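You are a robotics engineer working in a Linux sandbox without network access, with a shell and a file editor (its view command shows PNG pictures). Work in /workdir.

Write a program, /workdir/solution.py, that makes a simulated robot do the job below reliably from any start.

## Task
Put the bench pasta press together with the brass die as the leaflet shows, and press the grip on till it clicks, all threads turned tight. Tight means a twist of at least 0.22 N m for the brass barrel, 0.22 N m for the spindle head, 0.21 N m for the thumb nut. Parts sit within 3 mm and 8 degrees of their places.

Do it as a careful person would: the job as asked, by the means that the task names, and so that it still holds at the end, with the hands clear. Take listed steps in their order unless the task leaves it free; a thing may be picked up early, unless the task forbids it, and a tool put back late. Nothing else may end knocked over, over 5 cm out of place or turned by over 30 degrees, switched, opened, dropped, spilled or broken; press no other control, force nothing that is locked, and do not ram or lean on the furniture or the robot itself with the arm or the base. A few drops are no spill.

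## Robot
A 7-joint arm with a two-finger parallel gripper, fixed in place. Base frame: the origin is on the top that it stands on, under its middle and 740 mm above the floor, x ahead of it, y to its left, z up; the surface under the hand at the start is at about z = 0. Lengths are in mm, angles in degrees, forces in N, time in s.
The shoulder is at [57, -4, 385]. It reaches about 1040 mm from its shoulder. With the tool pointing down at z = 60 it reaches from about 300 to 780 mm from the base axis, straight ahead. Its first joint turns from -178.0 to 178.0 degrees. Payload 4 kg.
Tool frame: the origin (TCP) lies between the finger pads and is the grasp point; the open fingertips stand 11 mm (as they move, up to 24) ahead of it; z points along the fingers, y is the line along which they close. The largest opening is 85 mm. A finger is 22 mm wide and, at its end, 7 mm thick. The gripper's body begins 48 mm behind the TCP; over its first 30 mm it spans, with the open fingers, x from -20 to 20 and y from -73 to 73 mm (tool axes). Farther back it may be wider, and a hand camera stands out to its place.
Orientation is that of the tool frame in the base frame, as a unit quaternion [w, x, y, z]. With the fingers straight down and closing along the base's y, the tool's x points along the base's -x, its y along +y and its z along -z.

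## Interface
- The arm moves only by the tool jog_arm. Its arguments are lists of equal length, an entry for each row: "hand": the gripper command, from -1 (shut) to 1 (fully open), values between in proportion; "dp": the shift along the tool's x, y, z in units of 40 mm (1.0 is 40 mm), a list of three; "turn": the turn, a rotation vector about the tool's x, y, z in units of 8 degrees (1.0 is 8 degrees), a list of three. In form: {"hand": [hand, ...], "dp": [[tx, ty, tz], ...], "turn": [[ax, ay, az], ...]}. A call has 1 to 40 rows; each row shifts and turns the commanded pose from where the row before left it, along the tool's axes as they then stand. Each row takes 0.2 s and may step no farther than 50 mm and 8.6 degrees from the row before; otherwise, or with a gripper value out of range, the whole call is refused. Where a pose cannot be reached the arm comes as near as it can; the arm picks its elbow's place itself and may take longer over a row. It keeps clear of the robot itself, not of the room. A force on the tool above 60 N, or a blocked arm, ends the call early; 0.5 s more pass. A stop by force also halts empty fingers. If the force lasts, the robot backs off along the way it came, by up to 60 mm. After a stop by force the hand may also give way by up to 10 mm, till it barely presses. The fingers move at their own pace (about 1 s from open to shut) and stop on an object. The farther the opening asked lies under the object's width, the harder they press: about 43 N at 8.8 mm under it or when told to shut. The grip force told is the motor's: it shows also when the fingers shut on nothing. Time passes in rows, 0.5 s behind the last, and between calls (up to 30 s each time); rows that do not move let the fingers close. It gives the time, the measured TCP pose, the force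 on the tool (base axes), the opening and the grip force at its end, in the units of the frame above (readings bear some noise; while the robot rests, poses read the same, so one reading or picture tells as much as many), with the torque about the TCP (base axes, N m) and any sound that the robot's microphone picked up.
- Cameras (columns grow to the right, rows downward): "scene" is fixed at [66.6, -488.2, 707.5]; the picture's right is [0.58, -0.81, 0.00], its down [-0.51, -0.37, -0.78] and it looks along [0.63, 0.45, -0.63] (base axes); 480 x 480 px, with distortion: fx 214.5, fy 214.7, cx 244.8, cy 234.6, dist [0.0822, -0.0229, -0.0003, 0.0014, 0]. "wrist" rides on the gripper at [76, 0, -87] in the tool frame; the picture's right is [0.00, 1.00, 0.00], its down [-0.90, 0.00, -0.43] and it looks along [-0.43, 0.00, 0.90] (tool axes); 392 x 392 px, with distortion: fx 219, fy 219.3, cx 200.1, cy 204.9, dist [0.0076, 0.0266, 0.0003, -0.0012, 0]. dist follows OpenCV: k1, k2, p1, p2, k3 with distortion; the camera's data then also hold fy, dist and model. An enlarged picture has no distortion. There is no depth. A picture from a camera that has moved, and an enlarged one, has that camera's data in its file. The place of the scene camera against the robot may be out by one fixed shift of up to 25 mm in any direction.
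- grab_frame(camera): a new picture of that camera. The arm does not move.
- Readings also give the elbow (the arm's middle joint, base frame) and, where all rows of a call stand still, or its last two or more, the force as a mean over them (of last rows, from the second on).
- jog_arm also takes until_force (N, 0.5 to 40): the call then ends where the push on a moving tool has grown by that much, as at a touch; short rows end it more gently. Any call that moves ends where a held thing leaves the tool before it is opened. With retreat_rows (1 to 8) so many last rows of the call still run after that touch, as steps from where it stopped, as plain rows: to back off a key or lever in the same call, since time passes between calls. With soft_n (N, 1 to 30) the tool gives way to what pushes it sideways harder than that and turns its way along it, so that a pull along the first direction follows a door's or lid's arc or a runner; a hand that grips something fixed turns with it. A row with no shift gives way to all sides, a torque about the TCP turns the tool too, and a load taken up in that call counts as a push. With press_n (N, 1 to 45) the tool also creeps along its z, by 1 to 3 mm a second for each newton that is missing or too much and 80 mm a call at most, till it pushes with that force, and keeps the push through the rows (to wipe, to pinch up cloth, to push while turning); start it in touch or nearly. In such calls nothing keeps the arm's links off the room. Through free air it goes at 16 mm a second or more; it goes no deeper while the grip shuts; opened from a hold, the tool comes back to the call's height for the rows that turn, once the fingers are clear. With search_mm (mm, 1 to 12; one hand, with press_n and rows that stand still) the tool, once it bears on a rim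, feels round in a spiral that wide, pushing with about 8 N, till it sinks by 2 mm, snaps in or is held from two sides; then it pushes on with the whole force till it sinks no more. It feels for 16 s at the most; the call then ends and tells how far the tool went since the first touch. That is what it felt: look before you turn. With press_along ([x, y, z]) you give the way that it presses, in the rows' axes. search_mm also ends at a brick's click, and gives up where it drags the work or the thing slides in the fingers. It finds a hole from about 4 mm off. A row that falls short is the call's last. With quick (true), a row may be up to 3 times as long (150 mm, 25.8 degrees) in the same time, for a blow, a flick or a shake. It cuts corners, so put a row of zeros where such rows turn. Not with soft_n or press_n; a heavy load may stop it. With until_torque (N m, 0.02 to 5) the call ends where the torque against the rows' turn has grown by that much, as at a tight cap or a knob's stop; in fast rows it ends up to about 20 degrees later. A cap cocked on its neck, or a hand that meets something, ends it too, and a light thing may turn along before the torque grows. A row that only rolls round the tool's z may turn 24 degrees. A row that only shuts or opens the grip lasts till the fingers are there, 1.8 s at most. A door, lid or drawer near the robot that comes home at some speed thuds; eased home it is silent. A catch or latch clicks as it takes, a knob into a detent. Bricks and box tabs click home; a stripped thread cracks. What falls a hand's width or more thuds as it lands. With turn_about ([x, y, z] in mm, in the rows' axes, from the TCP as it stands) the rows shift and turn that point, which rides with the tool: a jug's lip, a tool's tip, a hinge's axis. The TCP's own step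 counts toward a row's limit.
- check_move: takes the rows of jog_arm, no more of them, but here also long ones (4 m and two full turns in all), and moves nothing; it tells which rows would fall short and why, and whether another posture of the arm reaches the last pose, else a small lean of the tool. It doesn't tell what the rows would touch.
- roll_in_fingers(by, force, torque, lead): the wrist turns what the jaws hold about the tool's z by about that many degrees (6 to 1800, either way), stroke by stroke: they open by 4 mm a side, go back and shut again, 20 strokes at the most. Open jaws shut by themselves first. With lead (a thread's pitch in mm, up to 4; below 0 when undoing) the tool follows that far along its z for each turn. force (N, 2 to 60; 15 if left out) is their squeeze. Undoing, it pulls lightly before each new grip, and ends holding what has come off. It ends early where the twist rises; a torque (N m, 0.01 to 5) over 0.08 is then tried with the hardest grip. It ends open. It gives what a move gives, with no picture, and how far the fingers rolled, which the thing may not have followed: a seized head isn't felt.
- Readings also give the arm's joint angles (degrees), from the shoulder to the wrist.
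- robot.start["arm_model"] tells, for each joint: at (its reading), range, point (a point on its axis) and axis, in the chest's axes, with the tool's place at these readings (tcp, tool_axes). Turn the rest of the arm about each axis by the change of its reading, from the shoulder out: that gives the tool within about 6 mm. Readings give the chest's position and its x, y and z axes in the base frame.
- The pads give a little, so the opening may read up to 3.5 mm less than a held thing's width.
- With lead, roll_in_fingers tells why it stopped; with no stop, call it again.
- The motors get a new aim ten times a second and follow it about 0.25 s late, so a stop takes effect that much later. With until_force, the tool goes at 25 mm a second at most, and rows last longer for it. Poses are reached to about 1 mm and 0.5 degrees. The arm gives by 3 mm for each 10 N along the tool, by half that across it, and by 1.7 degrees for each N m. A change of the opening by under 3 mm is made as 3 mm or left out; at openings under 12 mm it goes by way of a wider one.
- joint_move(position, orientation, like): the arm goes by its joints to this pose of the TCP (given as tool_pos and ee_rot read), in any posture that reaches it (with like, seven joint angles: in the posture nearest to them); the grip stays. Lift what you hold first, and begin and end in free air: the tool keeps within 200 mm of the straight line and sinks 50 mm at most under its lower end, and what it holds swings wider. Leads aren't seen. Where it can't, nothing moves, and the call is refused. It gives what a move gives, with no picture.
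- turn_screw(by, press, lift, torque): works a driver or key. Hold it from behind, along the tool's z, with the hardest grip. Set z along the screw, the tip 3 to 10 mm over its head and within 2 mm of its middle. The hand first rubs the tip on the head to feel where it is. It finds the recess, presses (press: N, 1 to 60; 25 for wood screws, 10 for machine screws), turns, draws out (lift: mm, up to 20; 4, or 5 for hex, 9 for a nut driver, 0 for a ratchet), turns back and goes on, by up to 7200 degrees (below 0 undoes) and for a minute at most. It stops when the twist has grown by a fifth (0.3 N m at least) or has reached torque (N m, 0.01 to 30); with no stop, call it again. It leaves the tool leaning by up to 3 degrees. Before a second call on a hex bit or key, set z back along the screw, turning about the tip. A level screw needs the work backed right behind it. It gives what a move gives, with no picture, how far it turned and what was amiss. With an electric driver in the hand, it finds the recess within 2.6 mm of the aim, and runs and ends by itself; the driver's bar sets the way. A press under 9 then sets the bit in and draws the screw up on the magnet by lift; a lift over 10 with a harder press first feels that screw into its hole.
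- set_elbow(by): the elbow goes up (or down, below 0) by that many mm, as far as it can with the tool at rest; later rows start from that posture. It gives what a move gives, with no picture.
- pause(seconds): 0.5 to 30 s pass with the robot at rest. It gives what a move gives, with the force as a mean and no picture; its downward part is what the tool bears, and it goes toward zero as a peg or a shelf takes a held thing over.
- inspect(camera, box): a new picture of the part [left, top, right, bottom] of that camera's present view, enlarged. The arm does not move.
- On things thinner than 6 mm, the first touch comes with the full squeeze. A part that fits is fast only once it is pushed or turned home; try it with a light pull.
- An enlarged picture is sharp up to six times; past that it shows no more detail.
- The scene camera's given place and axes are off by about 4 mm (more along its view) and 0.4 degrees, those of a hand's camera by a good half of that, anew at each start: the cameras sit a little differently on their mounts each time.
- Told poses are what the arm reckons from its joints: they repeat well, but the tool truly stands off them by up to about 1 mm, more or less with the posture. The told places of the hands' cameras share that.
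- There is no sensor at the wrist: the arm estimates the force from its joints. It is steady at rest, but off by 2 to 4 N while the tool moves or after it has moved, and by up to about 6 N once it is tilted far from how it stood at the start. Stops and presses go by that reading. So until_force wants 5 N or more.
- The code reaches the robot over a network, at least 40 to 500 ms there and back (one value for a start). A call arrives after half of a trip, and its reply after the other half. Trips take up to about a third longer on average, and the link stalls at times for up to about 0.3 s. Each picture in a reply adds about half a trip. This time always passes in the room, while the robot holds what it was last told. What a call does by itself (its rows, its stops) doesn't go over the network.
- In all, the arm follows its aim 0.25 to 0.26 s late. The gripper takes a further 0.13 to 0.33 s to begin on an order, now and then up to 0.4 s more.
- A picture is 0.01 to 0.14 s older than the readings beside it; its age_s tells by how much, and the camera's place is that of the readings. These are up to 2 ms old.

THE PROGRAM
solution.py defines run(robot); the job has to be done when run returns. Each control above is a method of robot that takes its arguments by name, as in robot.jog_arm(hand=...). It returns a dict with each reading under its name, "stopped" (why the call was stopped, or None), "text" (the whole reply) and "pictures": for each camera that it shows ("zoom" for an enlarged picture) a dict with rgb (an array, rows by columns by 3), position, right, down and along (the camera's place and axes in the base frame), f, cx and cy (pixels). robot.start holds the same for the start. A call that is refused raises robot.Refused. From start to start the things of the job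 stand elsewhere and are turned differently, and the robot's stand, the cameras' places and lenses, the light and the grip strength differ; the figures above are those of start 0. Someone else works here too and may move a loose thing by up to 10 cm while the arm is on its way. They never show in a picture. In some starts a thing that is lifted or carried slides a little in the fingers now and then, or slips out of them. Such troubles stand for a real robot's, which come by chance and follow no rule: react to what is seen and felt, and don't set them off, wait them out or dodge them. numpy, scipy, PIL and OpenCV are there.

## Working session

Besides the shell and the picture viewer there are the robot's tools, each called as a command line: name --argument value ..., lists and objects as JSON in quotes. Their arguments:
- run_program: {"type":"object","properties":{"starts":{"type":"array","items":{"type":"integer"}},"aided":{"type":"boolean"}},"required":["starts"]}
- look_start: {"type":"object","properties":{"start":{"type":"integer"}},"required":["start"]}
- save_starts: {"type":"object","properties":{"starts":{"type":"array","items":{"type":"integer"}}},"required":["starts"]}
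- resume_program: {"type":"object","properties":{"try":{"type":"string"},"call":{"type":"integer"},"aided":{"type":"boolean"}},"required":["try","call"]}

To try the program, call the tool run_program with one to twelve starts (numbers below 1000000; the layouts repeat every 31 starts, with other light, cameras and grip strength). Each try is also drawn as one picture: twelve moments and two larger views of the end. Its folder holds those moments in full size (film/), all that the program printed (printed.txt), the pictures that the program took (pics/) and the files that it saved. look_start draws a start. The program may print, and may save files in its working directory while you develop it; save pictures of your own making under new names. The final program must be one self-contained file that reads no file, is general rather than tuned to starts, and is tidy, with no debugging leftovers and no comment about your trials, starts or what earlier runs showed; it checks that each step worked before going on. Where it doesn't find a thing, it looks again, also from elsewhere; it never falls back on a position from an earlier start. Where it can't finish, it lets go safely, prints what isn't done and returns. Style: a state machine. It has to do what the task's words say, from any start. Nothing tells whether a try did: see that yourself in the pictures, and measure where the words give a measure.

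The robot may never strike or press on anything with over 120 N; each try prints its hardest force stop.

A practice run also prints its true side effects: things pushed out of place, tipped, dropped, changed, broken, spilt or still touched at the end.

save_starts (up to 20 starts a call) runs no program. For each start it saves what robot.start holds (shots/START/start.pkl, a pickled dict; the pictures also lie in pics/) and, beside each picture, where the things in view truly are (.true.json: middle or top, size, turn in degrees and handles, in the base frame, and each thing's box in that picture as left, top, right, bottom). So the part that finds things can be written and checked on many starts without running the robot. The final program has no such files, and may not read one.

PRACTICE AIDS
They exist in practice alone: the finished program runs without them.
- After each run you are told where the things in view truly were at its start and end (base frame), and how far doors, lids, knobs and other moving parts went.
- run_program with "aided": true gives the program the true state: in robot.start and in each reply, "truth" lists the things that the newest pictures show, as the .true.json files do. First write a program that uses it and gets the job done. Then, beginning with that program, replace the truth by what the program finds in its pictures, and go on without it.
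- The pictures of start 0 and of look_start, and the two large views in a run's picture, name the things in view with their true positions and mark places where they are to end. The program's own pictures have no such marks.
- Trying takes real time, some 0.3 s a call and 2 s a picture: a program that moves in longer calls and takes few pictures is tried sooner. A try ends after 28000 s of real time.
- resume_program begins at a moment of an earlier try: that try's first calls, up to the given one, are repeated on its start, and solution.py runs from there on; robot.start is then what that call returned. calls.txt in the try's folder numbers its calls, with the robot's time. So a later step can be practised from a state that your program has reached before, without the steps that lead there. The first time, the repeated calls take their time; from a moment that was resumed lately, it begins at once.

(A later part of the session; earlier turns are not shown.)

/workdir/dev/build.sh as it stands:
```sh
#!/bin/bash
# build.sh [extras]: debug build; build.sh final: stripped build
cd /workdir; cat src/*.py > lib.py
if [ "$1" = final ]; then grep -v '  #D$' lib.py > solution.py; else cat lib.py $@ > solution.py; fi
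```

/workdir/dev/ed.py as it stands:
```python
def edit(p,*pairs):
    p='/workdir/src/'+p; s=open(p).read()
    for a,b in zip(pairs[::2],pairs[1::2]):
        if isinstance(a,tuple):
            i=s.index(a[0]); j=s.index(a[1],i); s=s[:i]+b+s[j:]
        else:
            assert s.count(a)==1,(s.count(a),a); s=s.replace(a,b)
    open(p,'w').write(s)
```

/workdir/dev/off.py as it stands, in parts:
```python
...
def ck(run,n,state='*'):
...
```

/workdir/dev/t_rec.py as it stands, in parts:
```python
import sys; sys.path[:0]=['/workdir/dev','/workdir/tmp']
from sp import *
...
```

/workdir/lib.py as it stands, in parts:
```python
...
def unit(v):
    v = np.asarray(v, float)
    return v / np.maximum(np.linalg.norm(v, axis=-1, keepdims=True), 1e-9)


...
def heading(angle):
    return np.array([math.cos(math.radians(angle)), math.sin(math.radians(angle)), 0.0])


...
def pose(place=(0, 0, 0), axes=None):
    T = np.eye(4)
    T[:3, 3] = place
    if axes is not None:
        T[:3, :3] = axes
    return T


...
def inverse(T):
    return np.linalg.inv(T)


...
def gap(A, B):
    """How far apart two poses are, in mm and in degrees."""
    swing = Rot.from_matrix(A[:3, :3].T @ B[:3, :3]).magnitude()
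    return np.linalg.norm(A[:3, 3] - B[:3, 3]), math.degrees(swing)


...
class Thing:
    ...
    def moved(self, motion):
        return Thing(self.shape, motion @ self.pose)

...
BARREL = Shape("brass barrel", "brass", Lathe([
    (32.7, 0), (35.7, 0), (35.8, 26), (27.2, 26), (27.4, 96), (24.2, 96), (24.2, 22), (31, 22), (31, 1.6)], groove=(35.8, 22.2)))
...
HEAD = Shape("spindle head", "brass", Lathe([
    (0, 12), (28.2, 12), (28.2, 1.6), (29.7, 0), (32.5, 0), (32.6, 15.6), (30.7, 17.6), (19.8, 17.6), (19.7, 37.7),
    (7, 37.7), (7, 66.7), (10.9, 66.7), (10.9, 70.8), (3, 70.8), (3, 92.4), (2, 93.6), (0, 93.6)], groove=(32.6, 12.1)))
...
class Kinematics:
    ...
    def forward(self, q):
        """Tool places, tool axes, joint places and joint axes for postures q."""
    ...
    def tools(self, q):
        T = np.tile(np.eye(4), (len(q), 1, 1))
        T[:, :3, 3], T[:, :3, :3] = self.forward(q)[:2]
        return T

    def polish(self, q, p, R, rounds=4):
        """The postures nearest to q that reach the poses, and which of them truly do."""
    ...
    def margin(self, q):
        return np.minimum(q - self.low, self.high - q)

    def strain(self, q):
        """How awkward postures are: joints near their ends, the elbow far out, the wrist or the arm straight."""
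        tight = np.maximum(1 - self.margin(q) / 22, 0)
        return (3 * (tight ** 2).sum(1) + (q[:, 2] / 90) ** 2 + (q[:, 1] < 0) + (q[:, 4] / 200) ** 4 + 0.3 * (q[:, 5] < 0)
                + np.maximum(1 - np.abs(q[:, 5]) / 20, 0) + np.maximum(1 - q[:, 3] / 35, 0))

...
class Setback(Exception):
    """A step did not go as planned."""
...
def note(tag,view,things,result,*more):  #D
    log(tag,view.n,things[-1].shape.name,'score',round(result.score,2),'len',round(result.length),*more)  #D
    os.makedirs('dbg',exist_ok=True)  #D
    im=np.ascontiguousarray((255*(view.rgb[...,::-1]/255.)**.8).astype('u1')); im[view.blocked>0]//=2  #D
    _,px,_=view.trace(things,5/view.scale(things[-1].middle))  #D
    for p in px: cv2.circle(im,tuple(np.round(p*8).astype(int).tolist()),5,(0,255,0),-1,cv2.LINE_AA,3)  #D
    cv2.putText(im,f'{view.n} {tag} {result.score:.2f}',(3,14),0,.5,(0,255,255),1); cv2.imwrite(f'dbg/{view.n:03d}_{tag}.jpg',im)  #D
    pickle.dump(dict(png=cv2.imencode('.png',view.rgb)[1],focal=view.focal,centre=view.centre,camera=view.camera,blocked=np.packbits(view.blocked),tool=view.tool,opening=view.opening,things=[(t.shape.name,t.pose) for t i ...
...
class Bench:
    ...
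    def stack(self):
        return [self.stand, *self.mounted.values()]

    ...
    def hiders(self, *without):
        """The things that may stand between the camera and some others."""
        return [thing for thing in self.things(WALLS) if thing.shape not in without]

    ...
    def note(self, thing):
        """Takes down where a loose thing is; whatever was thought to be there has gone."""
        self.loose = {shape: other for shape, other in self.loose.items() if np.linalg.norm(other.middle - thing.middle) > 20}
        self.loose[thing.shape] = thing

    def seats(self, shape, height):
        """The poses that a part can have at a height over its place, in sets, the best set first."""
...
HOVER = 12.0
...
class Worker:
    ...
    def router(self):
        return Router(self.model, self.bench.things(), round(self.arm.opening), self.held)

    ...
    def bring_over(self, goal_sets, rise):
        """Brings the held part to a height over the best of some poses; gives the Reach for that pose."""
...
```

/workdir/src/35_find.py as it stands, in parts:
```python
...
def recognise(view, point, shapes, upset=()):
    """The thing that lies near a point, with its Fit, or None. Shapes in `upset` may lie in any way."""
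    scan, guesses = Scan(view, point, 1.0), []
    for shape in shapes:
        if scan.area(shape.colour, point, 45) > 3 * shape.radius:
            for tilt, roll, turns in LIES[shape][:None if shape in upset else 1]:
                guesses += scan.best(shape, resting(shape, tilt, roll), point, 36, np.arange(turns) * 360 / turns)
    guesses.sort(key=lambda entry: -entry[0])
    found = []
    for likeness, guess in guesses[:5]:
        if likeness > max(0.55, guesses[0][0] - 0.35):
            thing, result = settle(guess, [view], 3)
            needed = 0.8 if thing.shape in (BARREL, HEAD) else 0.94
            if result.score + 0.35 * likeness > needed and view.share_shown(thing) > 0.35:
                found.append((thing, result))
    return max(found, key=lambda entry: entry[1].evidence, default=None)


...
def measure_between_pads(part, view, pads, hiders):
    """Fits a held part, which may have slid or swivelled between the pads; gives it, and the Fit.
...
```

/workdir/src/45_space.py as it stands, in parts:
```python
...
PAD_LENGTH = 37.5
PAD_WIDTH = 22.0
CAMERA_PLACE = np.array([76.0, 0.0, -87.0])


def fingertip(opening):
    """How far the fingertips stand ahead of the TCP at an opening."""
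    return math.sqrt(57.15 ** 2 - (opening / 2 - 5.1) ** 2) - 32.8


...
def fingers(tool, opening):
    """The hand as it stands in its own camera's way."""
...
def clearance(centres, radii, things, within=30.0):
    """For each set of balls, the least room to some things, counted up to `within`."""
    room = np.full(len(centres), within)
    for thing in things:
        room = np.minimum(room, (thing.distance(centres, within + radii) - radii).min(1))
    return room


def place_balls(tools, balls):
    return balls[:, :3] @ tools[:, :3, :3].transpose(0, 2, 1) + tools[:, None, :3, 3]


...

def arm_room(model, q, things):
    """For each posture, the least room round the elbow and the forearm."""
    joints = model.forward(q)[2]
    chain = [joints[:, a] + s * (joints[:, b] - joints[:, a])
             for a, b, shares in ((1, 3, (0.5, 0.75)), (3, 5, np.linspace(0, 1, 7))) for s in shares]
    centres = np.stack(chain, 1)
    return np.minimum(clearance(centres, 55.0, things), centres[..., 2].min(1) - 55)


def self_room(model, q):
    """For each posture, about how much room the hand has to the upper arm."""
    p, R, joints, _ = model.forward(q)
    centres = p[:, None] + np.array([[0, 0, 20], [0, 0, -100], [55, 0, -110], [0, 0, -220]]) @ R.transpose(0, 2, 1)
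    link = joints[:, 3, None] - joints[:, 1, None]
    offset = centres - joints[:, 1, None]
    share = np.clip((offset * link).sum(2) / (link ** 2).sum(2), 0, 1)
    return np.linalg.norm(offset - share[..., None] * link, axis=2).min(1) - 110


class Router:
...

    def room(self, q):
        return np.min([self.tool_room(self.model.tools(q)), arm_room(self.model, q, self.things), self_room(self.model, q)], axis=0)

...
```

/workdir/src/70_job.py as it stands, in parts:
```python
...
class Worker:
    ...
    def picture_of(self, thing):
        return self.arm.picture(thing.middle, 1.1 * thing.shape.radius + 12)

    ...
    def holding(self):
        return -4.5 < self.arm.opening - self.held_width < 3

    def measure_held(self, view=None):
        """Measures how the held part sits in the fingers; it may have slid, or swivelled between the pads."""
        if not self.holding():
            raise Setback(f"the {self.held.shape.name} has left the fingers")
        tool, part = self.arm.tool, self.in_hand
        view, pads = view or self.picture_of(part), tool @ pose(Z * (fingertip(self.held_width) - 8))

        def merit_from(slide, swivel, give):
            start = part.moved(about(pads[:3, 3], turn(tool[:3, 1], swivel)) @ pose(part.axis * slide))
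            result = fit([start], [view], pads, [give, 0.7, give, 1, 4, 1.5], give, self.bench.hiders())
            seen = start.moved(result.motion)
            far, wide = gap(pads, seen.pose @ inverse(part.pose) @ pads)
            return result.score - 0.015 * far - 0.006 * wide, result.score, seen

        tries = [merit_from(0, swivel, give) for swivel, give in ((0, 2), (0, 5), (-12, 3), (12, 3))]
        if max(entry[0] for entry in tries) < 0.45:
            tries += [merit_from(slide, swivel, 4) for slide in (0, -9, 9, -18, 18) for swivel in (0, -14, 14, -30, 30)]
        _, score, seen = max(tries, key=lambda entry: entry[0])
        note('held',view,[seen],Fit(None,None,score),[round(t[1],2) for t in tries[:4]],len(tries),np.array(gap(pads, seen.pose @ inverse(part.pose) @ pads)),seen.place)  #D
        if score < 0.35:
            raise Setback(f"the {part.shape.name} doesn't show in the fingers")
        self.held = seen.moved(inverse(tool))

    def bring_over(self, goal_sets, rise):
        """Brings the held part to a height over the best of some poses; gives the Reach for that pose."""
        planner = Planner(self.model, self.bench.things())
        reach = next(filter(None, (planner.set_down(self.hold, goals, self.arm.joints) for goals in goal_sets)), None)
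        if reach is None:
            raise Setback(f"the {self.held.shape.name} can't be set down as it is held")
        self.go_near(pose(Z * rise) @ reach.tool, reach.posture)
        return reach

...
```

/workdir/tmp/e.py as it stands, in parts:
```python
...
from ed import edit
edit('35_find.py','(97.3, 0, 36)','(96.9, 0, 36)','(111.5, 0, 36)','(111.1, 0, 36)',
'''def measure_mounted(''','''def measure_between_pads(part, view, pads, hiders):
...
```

```bash
cd /workdir; cat src/10_shapes.py; sed -n 296,308p src/70_job.py
```

```text
# ---------------------------------------------------------------- solids

class Lathe:
    """A solid of revolution; its profile runs anticlockwise through (radius, height) corners."""

    CELL = 0.25
    hollow = False

    def __init__(self, profile, x=0.0, groove=None):
        self.profile, self.groove = np.array(profile, float), groove
        self.origin = np.array([x, 0.0, 0.0])
        self.steps = np.roll(self.profile, -1, 0) - self.profile
        self.normals = unit(self.steps[:, ::-1] * [1, -1])
        self.low = np.array([0.0, self.profile[:, 1].min() - 2])
        self.high = self.profile.max(0) + 2
        self.table = self._distance_table()

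    def _distance_table(self):
        ranges = [np.arange(a, b + self.CELL, self.CELL) for a, b in zip(self.low, self.high)]
        grid = np.stack(np.meshgrid(*ranges, indexing="ij"), -1)
        nearest = np.full(grid.shape[:2], np.inf)
        inside = np.zeros(grid.shape[:2], bool)
        for corner, step in zip(self.profile, self.steps):
            if corner[0] == 0 and step[0] == 0:
                continue
            offset = grid - corner
            share = np.clip(offset @ step / (step @ step), 0, 1)
            nearest = np.minimum(nearest, np.linalg.norm(offset - share[..., None] * step, axis=-1))
            if step[1]:
                level = (offset[..., 1] >= 0) != (offset[..., 1] >= step[1])
                inside ^= level & (offset[..., 0] < offset[..., 1] * step[0] / step[1])
        return np.where(inside, -nearest, nearest)

    def distance(self, points):
        r = np.hypot(points[..., 0] - self.origin[0], points[..., 1])
        z = points[..., 2]
        r_in, z_in = np.minimum(r, self.high[0]), np.clip(z, self.low[1], self.high[1])
        near = self.table[(r_in / self.CELL + 0.5).astype(int), ((z_in - self.low[1]) / self.CELL + 0.5).astype(int)]
        beyond = np.hypot(r - r_in, z - z_in)
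        return np.where(beyond > 0, np.hypot(near - 2, beyond + 2), near)

    def edges(self, eye, spacing):
        """Points and tangents of the rims and flanks that may show from the eye."""
        eye = eye - self.origin
        far, side = math.hypot(eye[0], eye[1]) + 1e-6, math.atan2(eye[1], eye[0])
        rows = []
        for corner, step, normal, before in zip(self.profile, self.steps, self.normals, np.roll(self.normals, 1, 0)):
            r, z = corner
            if r > 0:
                angles = 2 * np.pi * spread_over(2 * np.pi * r, spacing)
                sight = np.column_stack([far * np.cos(angles - side) - r, np.full(len(angles), eye[2] - z)])
                front, front_before = sight @ normal > 0, sight @ before > 0
                shown = front | front_before if normal @ before < 0.8 else front != front_before
                rows += [(a, r, z, 0, 1, 0) for a in angles[shown]]
            length = math.hypot(*step)
            if normal[0] > 0.1 and length > spacing / 2:
                graze = (r - normal[1] * (eye[2] - z) / normal[0]) / far
                if abs(graze) < 1:
                    rows += [(side + sign * math.acos(graze), r + s * step[0], z + s * step[1], step[0], 0, step[1])
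                             for sign in (-1, 1) for s in spread_over(length, spacing)]
        if self.groove:
            r, z = self.groove
            angles = 2 * np.pi * spread_over(2 * np.pi * r, spacing)
            rows += [(a, r, z + 0.4 * (-1) ** k, 0, 1, 0) for k, a in enumerate(angles) if far * math.cos(a - side) > 1.2 * r]
        angle, r, z, outward, around, upward = np.reshape(rows, (-1, 6)).T
        c, s = np.cos(angle), np.sin(angle)
        tangents = np.column_stack([outward * c - around * s, outward * s + around * c, upward])
        return np.column_stack([r * c, r * s, z]) + self.origin, unit(tangents)

    def hulls(self):
        """Sets of points whose convex hulls together cover the solid."""
        ring = np.array([heading(a) for a in range(0, 360, 20)])
        return [np.vstack([ring * r + Z * z for r, z in (corner, corner + step)]) + self.origin
                for corner, step in zip(self.profile, self.steps) if step[1] > 0]


class Block:
    """A box between two corners; a hollow one is cut out of the solids before it."""

    def __init__(self, low, high, hollow=False):
        self.middle = (np.array(low, float) + high) / 2
        self.half = np.abs(np.array(high, float) - low) / 2
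        self.hollow = hollow

    def distance(self, points):
        x, y, z = (np.abs(points[..., k] - self.middle[k]) - self.half[k] for k in range(3))
        outside = np.sqrt(np.maximum(x, 0) ** 2 + np.maximum(y, 0) ** 2 + np.maximum(z, 0) ** 2)
        return outside + np.minimum(np.maximum(np.maximum(x, y), z), 0)

    def edges(self, eye, spacing):
        points, tangents = [], []
        for k in range(3):
            along = 2 * spread_over(2 * self.half[k], spacing) - 1
            for signs in ((0, 1, 1), (0, 1, -1), (0, -1, 1), (0, -1, -1)):
                corner = np.roll(signs, k)
                if self.hollow or np.any((eye - self.middle) * corner > self.half):
                    points.append(self.middle + self.half * (corner + np.outer(along, np.eye(3)[k])))
                    tangents.append(np.tile(np.eye(3)[k], (len(along), 1)))
        return np.vstack(points), np.vstack(tangents)

    def hulls(self):
        return [self.middle + self.half * (2 * np.array(list(np.ndindex(2, 2, 2))) - 1)]


class Link:
    """A bar with round ends between two (y, z) pivots; it serves for masks alone."""

    hollow = False

    def __init__(self, first, second, half_width, radius):
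        ring = np.array([heading(a)[:2] * radius for a in range(0, 360, 30)])
        self.points = np.array([(x, *p) for x in (-half_width, half_width) for end in (first, second) for p in ring + end])

    def hulls(self):
        return [self.points]


class Shape:
    """The solids of one kind of thing, in its own frame, with its colour."""

    def __init__(self, name, colour, *solids):
        self.name, self.colour, self.solids = name, colour, solids
        self.hulls = [hull for solid in solids if not solid.hollow for hull in solid.hulls()]
        self.corners = np.vstack(self.hulls)
        self.middle = (self.corners.min(0) + self.corners.max(0)) / 2
        self.height = self.corners[:, 2].max()
        self.radius = np.linalg.norm(self.corners - self.middle, axis=1).max()

    def distance(self, points):
        result = np.inf
        for solid in self.solids:
            d = solid.distance(points)
            result = np.maximum(result, -d) if solid.hollow else np.minimum(result, d)
        return result


@dataclass(eq=False)
class Thing:
    """A shape at a pose."""

    shape: Shape
    pose: np.ndarray

    @property
    def place(self):
        return self.pose[:3, 3]

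    @property
    def axis(self):
        return self.pose[:3, 2]

    @property
    def middle(self):
        return carry(self.pose, self.shape.middle)

    def moved(self, motion):
        return Thing(self.shape, motion @ self.pose)

    def distance(self, points, within=0.0):
        """Distances to the surface; those over `within` may come out too small."""
        offset = points - self.middle
        result = np.sqrt(np.einsum("...i,...i", offset, offset)) - self.shape.radius
        near = result < within
        result[near] = self.shape.distance(carry(inverse(self.pose), points[near]))
        return result


def in_sight(points, eye, things, step=2.5):
    """Which of some points none of the things hides from the eye."""
    seen = np.ones(len(points), bool)
    sights = unit(eye - points)
    for thing in things:
        along = ((thing.middle - points) * sights).sum(1)
        aside = np.linalg.norm(thing.middle - points - along[:, None] * sights, axis=1)
        near = seen & (aside < thing.shape.radius) & (along > -thing.shape.radius)
        if near.any():
            far = min(along[near].max() + thing.shape.radius, np.linalg.norm(eye - points[near], axis=1).min())
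            steps = np.append([0.8, 1.6], np.arange(max(3, along[near].min() - thing.shape.radius), far, step))
            seen[near] = thing.distance(points[near, None] + sights[near, None] * steps[:, None]).min(1) > -0.25
    return seen


def outline(things, eye, spacing, hiders=()):
    """Points and tangents of the edges of some things that neither they nor the hiders keep from the eye."""
    points, tangents = [], []
    for thing in things:
        local_eye = carry(inverse(thing.pose), eye)
        for solid in thing.shape.solids:
            p, t = solid.edges(local_eye, spacing)
            points.append(carry(thing.pose, p))
            tangents.append(t @ thing.pose[:3, :3].T)
    points, tangents = np.vstack(points), np.vstack(tangents)
    seen = in_sight(points, eye, [*things, *hiders], max(2.5, spacing / 2))
    return points[seen], tangents[seen]



    def calibrate(self):
        """Measures the stand, and with it how the camera sits on the hand, from five sides."""
        stand, side, views = self.bench.stand, np.copysign(1, self.arm.joints[6]), []
        for height, wrist in ((470, 135), (470, -15), (170, -15), (170, -135), (170, 105)):
            self.go_above(stand.place + Z * height, side * wrist)
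            views.append(self.arm.picture(stand.place + Z * 95, 55 if height < 200 else 70))
        result = fit([stand], views, pose(stand.place + Z * 90), [8, 8, 0, 0, 0, 3], 5, camera_slack=(3, 0.4))
        note('cal',views[-1],[stand.moved(result.motion)],result,result.camera[:3,3],stand.moved(result.motion).place)  #D
        if result.score < 0.4:
            del self.bench.fixtures[STAND]
            raise Setback("what looked like the stand doesn't measure like it")
        self.arm.mount_error = self.arm.mount_error @ result.camera
```

```bash
cd /workdir; cp -r src tmp/src_ctx6; cat > tmp/e1.py <<'EOF'
import sys; sys.path.insert(0,'/workdir/dev')
from ed import edit
edit('45_space.py',
('def arm_room(model, q, things):','def self_room('),'''def limb_centres(model, q):
    """For each posture, the centres of balls that fill out the elbow and the forearm."""
    joints = model.forward(q)[2]
    return np.stack([joints[:, a] + s * (joints[:, b] - joints[:, a])
                     for a, b, shares in ((1, 3, (0.5, 0.75)), (3, 5, np.linspace(0, 1, 7))) for s in shares], 1)


def arm_room(model, q, things):
    """For each posture, the least room round the elbow and the forearm."""
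    centres = limb_centres(model, q)
    return np.minimum(clearance(centres, LIMB_RADIUS, things), centres[..., 2].min(1) - LIMB_RADIUS)


''',
'PAD_WIDTH = 22.0\n','PAD_WIDTH = 22.0\nLIMB_RADIUS = 55.0\n')
s=open('/workdir/src/45_space.py').read()
i=s.index('    def room(self, q):')
s=s[:i]+'''    def rooms(self, q):
        """For each posture, the room that hand and arm have to each of the things, to the table and to each other."""
        columns = [np.minimum(self_room(self.model, q), 30)]
        for centres, radii in ((place_balls(self.model.tools(q), self.balls), self.balls[:, 3]),
                               (limb_centres(self.model, q), LIMB_RADIUS)):
            columns += [clearance(centres, radii, [thing]) for thing in self.things]
            columns.append(np.minimum((centres[..., 2] - radii).min(1), 30))
        return np.column_stack(columns)

    def clear(self, a, b):
        """Whether the straight way from a to b is free; next to its ends it may be as tight as they are."""
        q = np.linspace(a, b, int(np.abs(b - a).max() / 2) + 3)
        rooms, marks = self.rooms(q), place_balls(self.model.tools(q), np.array([Z * 0, CAMERA_PLACE]))
        way = np.append(0, np.cumsum(np.linalg.norm(np.diff(marks, axis=0), axis=2).max(1)))[:, None]
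        need = np.minimum(rooms[0] + 0.1 * way, rooms[-1] + 0.1 * (way[-1] - way)) - 2
        return bool(np.all(rooms >= np.minimum(need, self.ROOM)))

    def step_out(self, q, far=60.0):
        """The posture a short way from q that gives the most room and height, with the hand turned alike; or None."""
        p, R = self.model.forward(q[None])[:2]
        ways = np.array([Z, -R[0, :, 2], *(unit(heading(side) + Z * rise) for rise in (2, 0.6, 0) for side in range(0, 360, 45))])
        steps, good = self.model.polish(np.tile(q, (len(ways), 1)), p + far * ways, R, 6)
        good &= (self.model.margin(steps).min(1) > 1) & (np.abs(steps - q).max(1) < 45)
        merits = self.rooms(steps).sum(1) + 25 * ways[:, 2] - 10 * self.model.strain(steps)
        return next((steps[k] for k in np.argsort(-merits) if good[k] and self.clear(q, steps[k])), None)

    def shortened(self, stops):
        """The stops after the first that can't be left out of a free way."""
        kept, at = [], 0
        while at < len(stops) - 1:
            at = next((k for k in range(len(stops) - 1, at + 1, -1) if self.clear(stops[at], stops[k])), at + 1)
            kept.append(stops[at])
        return kept

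    def route(self, a, b):
        """The postures to pass on the way from a to b, or None."""
        if self.clear(a, b):
            return [b]
        outs, ins = [a], [b]
        for _ in range(5):
            for chain, other in ((outs, ins), (ins, outs)):
                step = self.step_out(chain[-1])
                if step is not None:
                    chain.append(step)
                    if self.clear(step, other[-1]):
                        return self.shortened(outs + ins[::-1])
        for shoulder, elbow in ((10, 75), (0, 50)):
            stops = [outs[-1], *(np.array([q[0], shoulder, 0, elbow, *q[4:]]) for q in (outs[-1], ins[-1])), ins[-1]]
            if all(self.clear(p, q) for p, q in zip(stops, stops[1:])):
                return self.shortened(outs + stops[1:3] + ins[::-1])
        return None


'''
open('/workdir/src/45_space.py','w').write(s)

edit('70_job.py',
('        """Measures how the held part sits in the fingers; it may have slid','    def bring_over'),'''        """Measures how the held part sits in the fingers."""
        if not self.holding():
            raise Setback(f"the {self.held.shape.name} has left the fingers")
        tool, part = self.arm.tool, self.in_hand
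        view, pads = view or self.picture_of(part), tool @ pose(Z * (fingertip(self.held_width) - 8))
        seen, result = measure_between_pads(part, view, pads, self.bench.hiders())
        note('held',view,[seen],result,measure_between_pads.tries,np.array(gap(pads, seen.pose @ inverse(part.pose) @ pads)),seen.place)  #D
        if result.score > 0.35:
            self.held = seen.moved(inverse(tool))
        elif result.length > 4 * part.shape.radius:
            raise Setback(f"the {part.shape.name} doesn't show in the fingers")

''')
edit('35_find.py',
'likeness > max(0.55, guesses[0][0] - 0.35)','likeness > max(0.45, guesses[0][0] - 0.35)',
'needed = 0.8 if thing.shape in (BARREL, HEAD) else 0.94','needed = 0.65 if thing.shape in (BARREL, HEAD) else 0.85')
EOF
python tmp/e1.py; dev/build.sh; ls data/b032; ls data/b032/032_start36/dbg | grep ck | tr '\n' ' '; grep -v '^>>' data/b032/032_start36/log.txt | tail -32 | cut -c1-200
```

```text
032_start31
032_start33
032_start34
032_start35
032_start36
032_start37
032_start38
032_start39
032_start40
032_start41
032_start42
032_start49
000_ck_FIND_STAND.pkl 009_ck_CALIBRATE.pkl 019_ck_SURVEY.pkl 034_ck_LOCATE.pkl 043_ck_TAKE.pkl 052_ck_MOUNT.pkl 055_stack.jpg 055_stack.pkl 060_ck_CHECK.pkl 062_check.jpg 062_check.pkl 062_ck_LOCATE.pkl 069_ck_TAKE.pkl 080_ck_MOUNT.pkl 085_stack.jpg 085_stack.pkl 090_ck_CHECK.pkl 092_check.jpg 092_check.pkl 092_ck_FASTEN.pkl 097_stack.jpg 097_stack.pkl 121_ck_CHECK.pkl 125_check.jpg 125_check.pkl 125_ck_LOCATE.pkl 133_ck_TAKE.pkl 143_ck_MOUNT.pkl 143_ck_RECOVER.pkl 144_ck_MOUNT.pkl 144_ck_RECOVER.pkl 145_ck_MOUNT.pkl 145_ck_RECOVER.pkl 146_ck_PARK.pkl 146_ck_RECOVER.pkl 147_ck_MOUNT.pkl 147_ck_RECOVER.pkl 148_ck_MOUNT.pkl 148_ck_RECOVER.pkl 149_ck_PARK.pkl 149_ck_RECOVER.pkl 150_ck_MOUNT.pkl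 150_ck_RECOVER.pkl 151_ck_MOUNT.pkl 151_ck_RECOVER.pkl 152_ck_PARK.pkl 152_ck_RECOVER.pkl 153_ck_MOUNT.pkl 153_ck_RECOVER.pkl 154_ck_MOUNT.pkl 154_ck_RECOVER.pkl 155_ck_PARK.pkl 155_ck_RECOVER.pkl 156_ck_MOUNT.pkl 156_ck_RECOVER.pkl 157_ck_GIVE_UP.pkl 157_ck_MOUNT.pkl SETBACK there is no free way for the arm
===== RECOVER 2 t 385.5 call 147
===== MOUNT 2 t 388.7 call 148
SETBACK there is no free way for the arm
===== RECOVER 2 t 388.7 call 148
===== PARK 2 t 391.9 call 149
SETBACK there is no free way for the arm
===== RECOVER 2 t 391.9 call 149
===== MOUNT 2 t 395.2 call 150
SETBACK there is no free way for the arm
===== RECOVER 2 t 395.2 call 150
===== MOUNT 2 t 398.4 call 151
SETBACK there is no free way for the arm
===== RECOVER 2 t 398.4 call 151
===== PARK 2 t 401.7 call 152
SETBACK there is no free way for the arm
===== RECOVER 2 t 401.7 call 152
===== MOUNT 2 t 405.0 call 153
SETBACK there is no free way for the arm
===== RECOVER 2 t 405.0 call 153
===== MOUNT 2 t 408.2 call 154
SETBACK there is no free way for the arm
===== RECOVER 2 t 408.2 call 154
===== PARK 2 t 411.4 call 155
SETBACK there is no free way for the arm
===== RECOVER 2 t 411.4 call 155
===== MOUNT 2 t 414.7 call 156
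SETBACK there is no free way for the arm
===== RECOVER 2 t 414.7 call 156
===== MOUNT 2 t 418.1 call 157
SETBACK there is no free way for the arm
===== GIVE_UP 2 t 418.1 call 157
```

```bash
cd /workdir; grep -h '^plan' data/b032/*/log.txt | awk '{print $2,$3,$5,$9,$11}' | sort -k3,3n -k2,2n | awk '{a[$3]=a[$3]" "$1":"$2"/"$4"/"$5} END{for(k in a) print k, a[k]}' | sed 's/MOUNT://g'; grep -h 'set_opening\|>>' data/b032/032_start34/log.txt | sed -n 1,3p | cut -c1-250
```

```text
27.6  1.5/0/0 1.5/0/0 1.5/10/10 1.6/0/0 1.8/20/20 1.9/10/10 1.9/10/10 1.9/10/10 1.9/10/10 1.9/10/10 1.9/10/10 1.9/10/10 1.9/10/10 1.9/10/10 1.9/10/10 1.9/10/10 1.9/10/10 1.9/10/10 1.9/10/10 1.9/10/10 1.9/20/20 2.0/30/30 3.0/50/50
54.8  1.4/0/0 1.5/0/0 1.7/47/50 1.8/37/60 1.8/49/50 1.9/37/60 1.9/49/50 2.0/40/60 2.1/57/40 2.4/23/80 2.5/31/70 2.5/40/60 3.1/3/100 3.1/47/50 3.3/68/30 4.0/3/100 5.3/15/100
26.5  1.6/46/40 1.7/36/50 1.9/46/40 2.0/26/60 2.1/16/70 2.5/6/80 2.7/16/80
64.8  3.0/21/90 3.0/31/80 3.4/21/90 3.5/11/100 3.5/26/90 4.0/11/100 4.3/1/110 4.3/1/110
8  PARK:3.5/0/0
18  2.5/0/0 2.6/0/0 2.6/10/10 2.7/10/10 2.7/10/10 2.7/10/10 2.7/10/10 2.7/10/10 2.8/10/10 2.8/40/40 2.9/40/40 3.2/20/20 3.7/40/40
24  1.2/0/0 1.2/7/0 1.5/7/0 1.6/0/0 1.7/0/0 1.8/0/0 2.0/14/15 2.2/15/15 2.3/0/0
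39  1.4/40/40 1.4/40/40 1.4/40/40 1.4/40/40 1.6/18/40 2.0/61/50 2.1/61/50 2.2/51/60 2.2/61/50 2.2/61/50 2.5/51/60 2.5/63/50
53  1.8/0/0 1.8/0/0 1.8/0/0 1.8/0/0 1.9/0/0 1.9/0/0 1.9/10/10 1.9/10/10 2.0/0/0 2.1/0/0 2.1/0/0 2.1/10/10 2.1/10/10 2.1/10/10 2.2/20/20 2.3/40/40 2.4/30/30
>> 3 joint_move {} 0 3.7 [437.5, 247.5, 470.6] [-0.5, 0.2, -0.6] -0.03 85.1 [34, 19, 1, 72, -1, 90, 136] {}
>> 5 joint_move {} 0 12.7 [437.7, 247.9, 469.8] [0.8, 1.0, -0.6] -0.14 85.1 [33, 19, 0, 72, 0, 89, -14] {}
>> 7 joint_move {} 0 16.6 [437.3, 247.9, 169.8] [1.1, -0.5, 1.1] -0.14 85.1 [32, 37, -1, 104, 0, 39, -15] {}
```

```bash
cd /workdir; cat > tmp/rt.py <<'EOF'
import sys; sys.path[:0]=['/workdir/dev']
from off import *
for run,n in (('032_start36',143),('032_start35',351),('032_start31',None)):
    if n is None: break
    j=ck(run,n,'MOUNT'); st=j.step
    def follow(stops):
        R=j.router(); a=j.arm.joints
        for s in stops:
            print('  stop',s.round(),j.model.tools(s[None])[0][:3,3],'min room',R.rooms(np.linspace(a,s,60)).min()); a=s
        return True
    j.arm.follow=follow; t=time.time(); print(run,j.arm.joints,j.arm.tool[:3,3],j.router().rooms(j.arm.joints[None]).min())
    try: r=j.bring_over(j.bench.seats(st.shape,st.rest),st.entry+HOVER-st.rest); print(r.cost,r.posture)
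    except Setback as e: print(e)
    print(time.time()-t)
EOF
python tmp/rt.py; grep -v '^>>' data/b032/032_start39/log.txt | grep -n 'plan\|held\|SETB' | head -12 | cut -c1-220;  grep '^>>' data/b032/032_start34/log.txt | awk '{print $2,$3,$0}' | sed -n 60,75p | cut -c1-170
```

```text
032_start36 [  8.8  48.5  -2.5 131.  -85.   38.3  -0.7] [321.7 252.9 113.3] 16.551258882644134
  stop [  6.  39.   0. 132. -71.  42. -13.] [321.7 226.  167. ] min room 16.52378913537013
  stop [  9.  19.   4. 127. -52.  56. -41.] [321.7 226.  287. ] min room 26.698639908875734
  stop [ 16.  36.   1. 104. -46.  61. -44.] [393.4 294.  247.9] min room 9.07682747690251
1.4941868490504397 [ 15.5  40.4   0.  105.6 -48.2  56.9 -39.6]
0.14347100257873535
22:plan MOUNT 1.8 w 53 open 75.0 lean 0 pitch 0 [ 0.   0.  25.7] 1.4
24:held 45 brass die score 0.99 len 0 [0.99, 0.99, 0.99, 0.99] 4 [0.5 0.4] [176.9 426.8  70.2]
26:held 48 brass die score 0.98 len 0 [0.98, 0.98, 0.98, 0.98] 4 [0.3 0.2] [390.5 300.6 111.6]
30:held 51 brass die score 0.91 len 0 [0.91, 0.91, 0.9, 0.57] 4 [0.3 0.2] [390.7 300.3  94.6]
40:plan MOUNT 3.1 w 54.8 open 76.8 lean 47 pitch 50 [ 6.  0. 99.] 1.9
42:held 72 brass barrel score 0.22 len 0 [0.09, 0.21, 0.16, 0.22] 29 [9.3 9.3] [323.9 210.2  78.4]
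43:SETBACK the brass barrel doesn't show in the fingers
46:held 77 brass barrel score 0.77 len 0 [0.44, 0.48, 0.46, 0.55] 29 [ 8.9 30. ] [410.5 266.4 128.3]
49:held 79 brass barrel score 0.76 len 0 [0.76, 0.76, 0.48, 0.76] 4 [1.  0.6] [389.8 300.7 124.6]
53:held 82 brass barrel score 0.78 len 0 [0.78, 0.78, 0.58, 0.78] 4 [0.3 0.7] [389.9 300.8  95. ]
66:plan MOUNT 2.7 w 18 open 40.0 lean 10 pitch 10 [ 0.7  2.7 56. ] 1.7
68:held 142 piston score 0.85 len 0 [0.84, 0.84, 0.85, 0.84] 4 [0.5 0.4] [222.  320.5  69.4]
108 jog_arm >> 108 jog_arm {'until_force': 10} 2 209.2 [447.9, 241.1, 168.2] [0.0, -1.7, -3.5] -0.29 54.0 [4, 66, -2, 75, -41, 88, -30] {}
109 jog_arm >> 109 jog_arm {'until_force': 8} 10 212.3 [448.4, 241.1, 149.0] [0.3, 0.2, -0.1] -0.22 54.0 [4, 68, -1, 75, -42, 88, -28] {'stopped': 'stopped in row 10: the
111 jog_arm >> 111 jog_arm {} 3 215.0 [448.4, 241.1, 149.0] [-0.8, -0.5, 1.8] -0.1 76.7 [4, 68, -1, 75, -42, 88, -28] {}
112 jog_arm >> 112 jog_arm {} 3 216.4 [482.3, 206.4, 175.2] [-1.1, -2.2, 0.3] -0.33 76.7 [1, 68, 0, 67, -40, 96, -31] {}
113 joint_move >> 113 joint_move {} 0 218.0 [482.5, 205.9, 225.6] [0.3, 0.0, -0.8] 0.13 76.7 [1, 63, 0, 68, -40, 99, -34] {}
114 joint_move >> 114 joint_move {} 0 219.8 [432.8, 252.9, 252.5] [1.3, -1.4, -0.6] -0.03 76.7 [17, 45, 1, 80, -26, 83, -37] {}
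116 jog_arm >> 116 jog_arm {} 3 222.2 [433.5, 253.6, 252.1] [1.0, -1.4, -0.3] -0.19 70.8 [17, 45, 1, 80, -26, 83, -37] {}
117 joint_move >> 117 joint_move {} 0 223.6 [432.1, 253.7, 302.8] [0.1, -0.7, -1.6] -0.07 70.8 [17, 41, 1, 77, -26, 89, -40] {}
118 joint_move >> 118 joint_move {} 0 230.7 [439.7, 249.7, 247.2] [1.9, -1.6, -0.4] 0.18 70.8 [11, 34, -33, 98, 22, 55, 82] {}
120 jog_arm >> 120 jog_arm {'until_force': 12} 13 234.7 [444.3, 244.5, 183.4] [1.7, -0.6, 0.6] 0.11 70.8 [13, 40, -30, 101, 26, 46, 79] {}
121 roll_in_fingers >> 121 roll_in_fingers {'by': 170.0, 'force': 25, 'lead': 2, 'torque': 0.42} 0 244.3 [442.7, 255.4, 183.3] [0.0, 0.1, 0.0] -0.07 68.0 [43, 36, 14, 102
122 joint_move >> 122 joint_move {} 0 247.1 [444.1, 245.5, 183.2] [-1.0, -1.4, -1.1] -0.02 68.0 [33, 36, 2, 103, -2, 42, -23] {}
123 joint_move >> 123 joint_move {} 0 249.8 [443.8, 245.8, 183.7] [-0.2, -0.4, -1.3] -0.04 68.0 [27, 36, -9, 102, 8, 42, 11] {}
124 joint_move >> 124 joint_move {} 0 252.6 [444.9, 245.6, 183.2] [-0.9, -1.6, -0.6] -0.17 68.0 [19, 38, -20, 101, 18, 44, 44] {}
125 joint_move >> 125 joint_move {} 0 255.2 [443.8, 245.7, 183.3] [-0.2, -1.7, 0.4] 0.0 68.0 [13, 40, -30, 101, 27, 46, 79] {}
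126 roll_in_fingers >> 126 roll_in_fingers {'by': 170.0, 'force': 25, 'lead': 2, 'torque': 0.42} 0 264.9 [435.8, 252.9, 183.5] [0.4, -1.8, -0.1] -0.19 69.2 [43, 36, 14, 1Traceback (most recent call last):
  File "/workdir/tmp/rt.py", line 5, in <module>
    j=ck(run,n,'MOUNT'); st=j.step
  File "/workdir/dev/off.py", line 12, in ck
    d=dbg(run); first=pickle.load(open(d+'/000_ck_FIND_STAND.pkl','rb')); c=pickle.load(open(glob.glob(f'{d}/{n:03d}_ck_{state}.pkl')[0],'rb'))
                                                                                             ~~~~~~~~~~~~~~~~~~~~~~~~~~~~~~~~~~~~~~~~^^^
IndexError: list index out of range
```

```bash
cd /workdir; ls data/b032/032_start35/dbg | grep _ck_ | sed -n '30,60p' | tr '\n' ' '; grep -v '^>>' data/b032/032_start35/log.txt | grep -n -B2 -A2 'SETB' | head -60 | cut -c1-200
```

```text
203_ck_MOUNT.pkl 211_ck_CHECK.pkl 214_ck_LOCATE.pkl 223_ck_TAKE.pkl 234_ck_MOUNT.pkl 244_ck_CHECK.pkl 248_ck_FASTEN.pkl 286_ck_CHECK.pkl 289_ck_LOCATE.pkl 297_ck_TAKE.pkl 306_ck_PARK.pkl 314_ck_LOCATE.pkl 321_ck_TAKE.pkl 330_ck_MOUNT.pkl 338_ck_CHECK.pkl 340_ck_LOCATE.pkl 351_ck_TAKE.pkl 352_ck_RECOVER.pkl 353_ck_LOCATE.pkl 361_ck_TAKE.pkl 362_ck_RECOVER.pkl 363_ck_LOCATE.pkl 372_ck_TAKE.pkl 373_ck_RECOVER.pkl 374_ck_LOCATE.pkl 383_ck_TAKE.pkl 384_ck_RECOVER.pkl 385_ck_LOCATE.pkl 393_ck_TAKE.pkl 394_ck_RECOVER.pkl 395_ck_LOCATE.pkl 48-held 81 brass barrel score 0.65 len 0 [0.65, 0.65, 0.48, 0.51] 4 [0.6 0.2] [487.4 -60.4 124.4]
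49-stack 81 brass die score 0.25 len 77 [-0.4  3.7  0.3]
50:SETBACK the brass die doesn't show where it should be
51-===== RECOVER 1 t 155.5 call 81
52-===== MOUNT 1 t 158.9 call 82
53-held 84 brass barrel score 0.68 len 0 [0.68, 0.68, 0.56, 0.51] 4 [0.5 0.1] [488.2 -64.1 124. ]
54-stack 84 brass die score 0.25 len 81 [-0.1  1.6  0. ]
55:SETBACK the brass die doesn't show where it should be
56-===== RECOVER 1 t 159.9 call 84
57-===== MOUNT 1 t 163.3 call 85
58-held 87 brass barrel score 0.67 len 0 [0.67, 0.67, 0.56, 0.51] 4 [0.2 0.1] [488.2 -64.  123.7]
59-stack 87 brass die score 0.28 len 76 [-0.1  1.3  0.1]
60:SETBACK the brass die doesn't show where it should be
61-===== RECOVER 1 t 164.3 call 87
62-===== PARK 1 t 167.7 call 88
--
67-refine 101 brass barrel score 0.34 len 2006 [ 455.2 -255.1   48. ] 0
68-refine 103 brass barrel score 0.34 len 2006 [ 455.2 -255.1   48. ] 0
69:SETBACK the brass barrel doesn't show in the same place from both sides
70-===== RECOVER 1 t 188.1 call 103
71-===== LOCATE 1 t 191.4 call 104
--
78-plan MOUNT 1.5 w 54.8 open 76.8 lean 0 pitch 0 [ 0.   0.  60.8] 1.0
79-confirm 117 brass barrel score 0.71 len 1053 [0.2 0.5 0.8] [0.4 0.4 0. ] 0.69
80:SETBACK the fingers did not get hold of the brass barrel
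81-===== RECOVER 1 t 216.9 call 122
82-===== LOCATE 1 t 221.3 call 124
--
182-===== TAKE 5 t 817.1 call 351
183-plan MOUNT 1.9 w 27.6 open 49.6 lean 10 pitch 10 [ 1.4 -1.4 28.5] 1.3
184:SETBACK there is no free way for the arm
185-===== RECOVER 5 t 820.2 call 352
186-===== LOCATE 5 t 823.4 call 353
--
192-===== TAKE 5 t 830.6 call 361
193-plan MOUNT 1.9 w 27.6 open 49.6 lean 10 pitch 10 [ 1.4 -1.4 28.5] 1.3
194:SETBACK there is no free way for the arm
195-===== RECOVER 5 t 833.5 call 362
196-===== LOCATE 5 t 837.0 call 363
--
203-===== TAKE 5 t 845.0 call 372
204-plan MOUNT 1.9 w 27.6 open 49.6 lean 10 pitch 10 [ 1.4 -1.4 28.5] 1.3
205:SETBACK there is no free way for the arm
206-===== RECOVER 5 t 847.9 call 373
207-===== LOCATE 5 t 851.3 call 374
--
214-===== TAKE 5 t 859.4 call 383
215-plan MOUNT 1.9 w 27.6 open 49.6 lean 10 pitch 10 [ 1.4 -1.4 28.5] 1.3
216:SETBACK there is no free way for the arm
217-===== RECOVER 5 t 862.4 call 384
218-===== LOCATE 5 t 865.9 call 385
--
224-===== TAKE 5 t 873.3 call 393
225-plan MOUNT 1.9 w 27.6 open 49.6 lean 10 pitch 10 [ 1.4 -1.4 28.5] 1.3
226:SETBACK there is no free way for the arm
227-===== RECOVER 5 t 876.1 call 394
228-===== LOCATE 5 t 879.6 call 395
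--
235-===== TAKE 5 t 887.6 call 404
236-plan MOUNT 1.9 w 27.6 open 49.6 lean 10 pitch 10 [ 1.4 -1.4 28.5] 1.3
```

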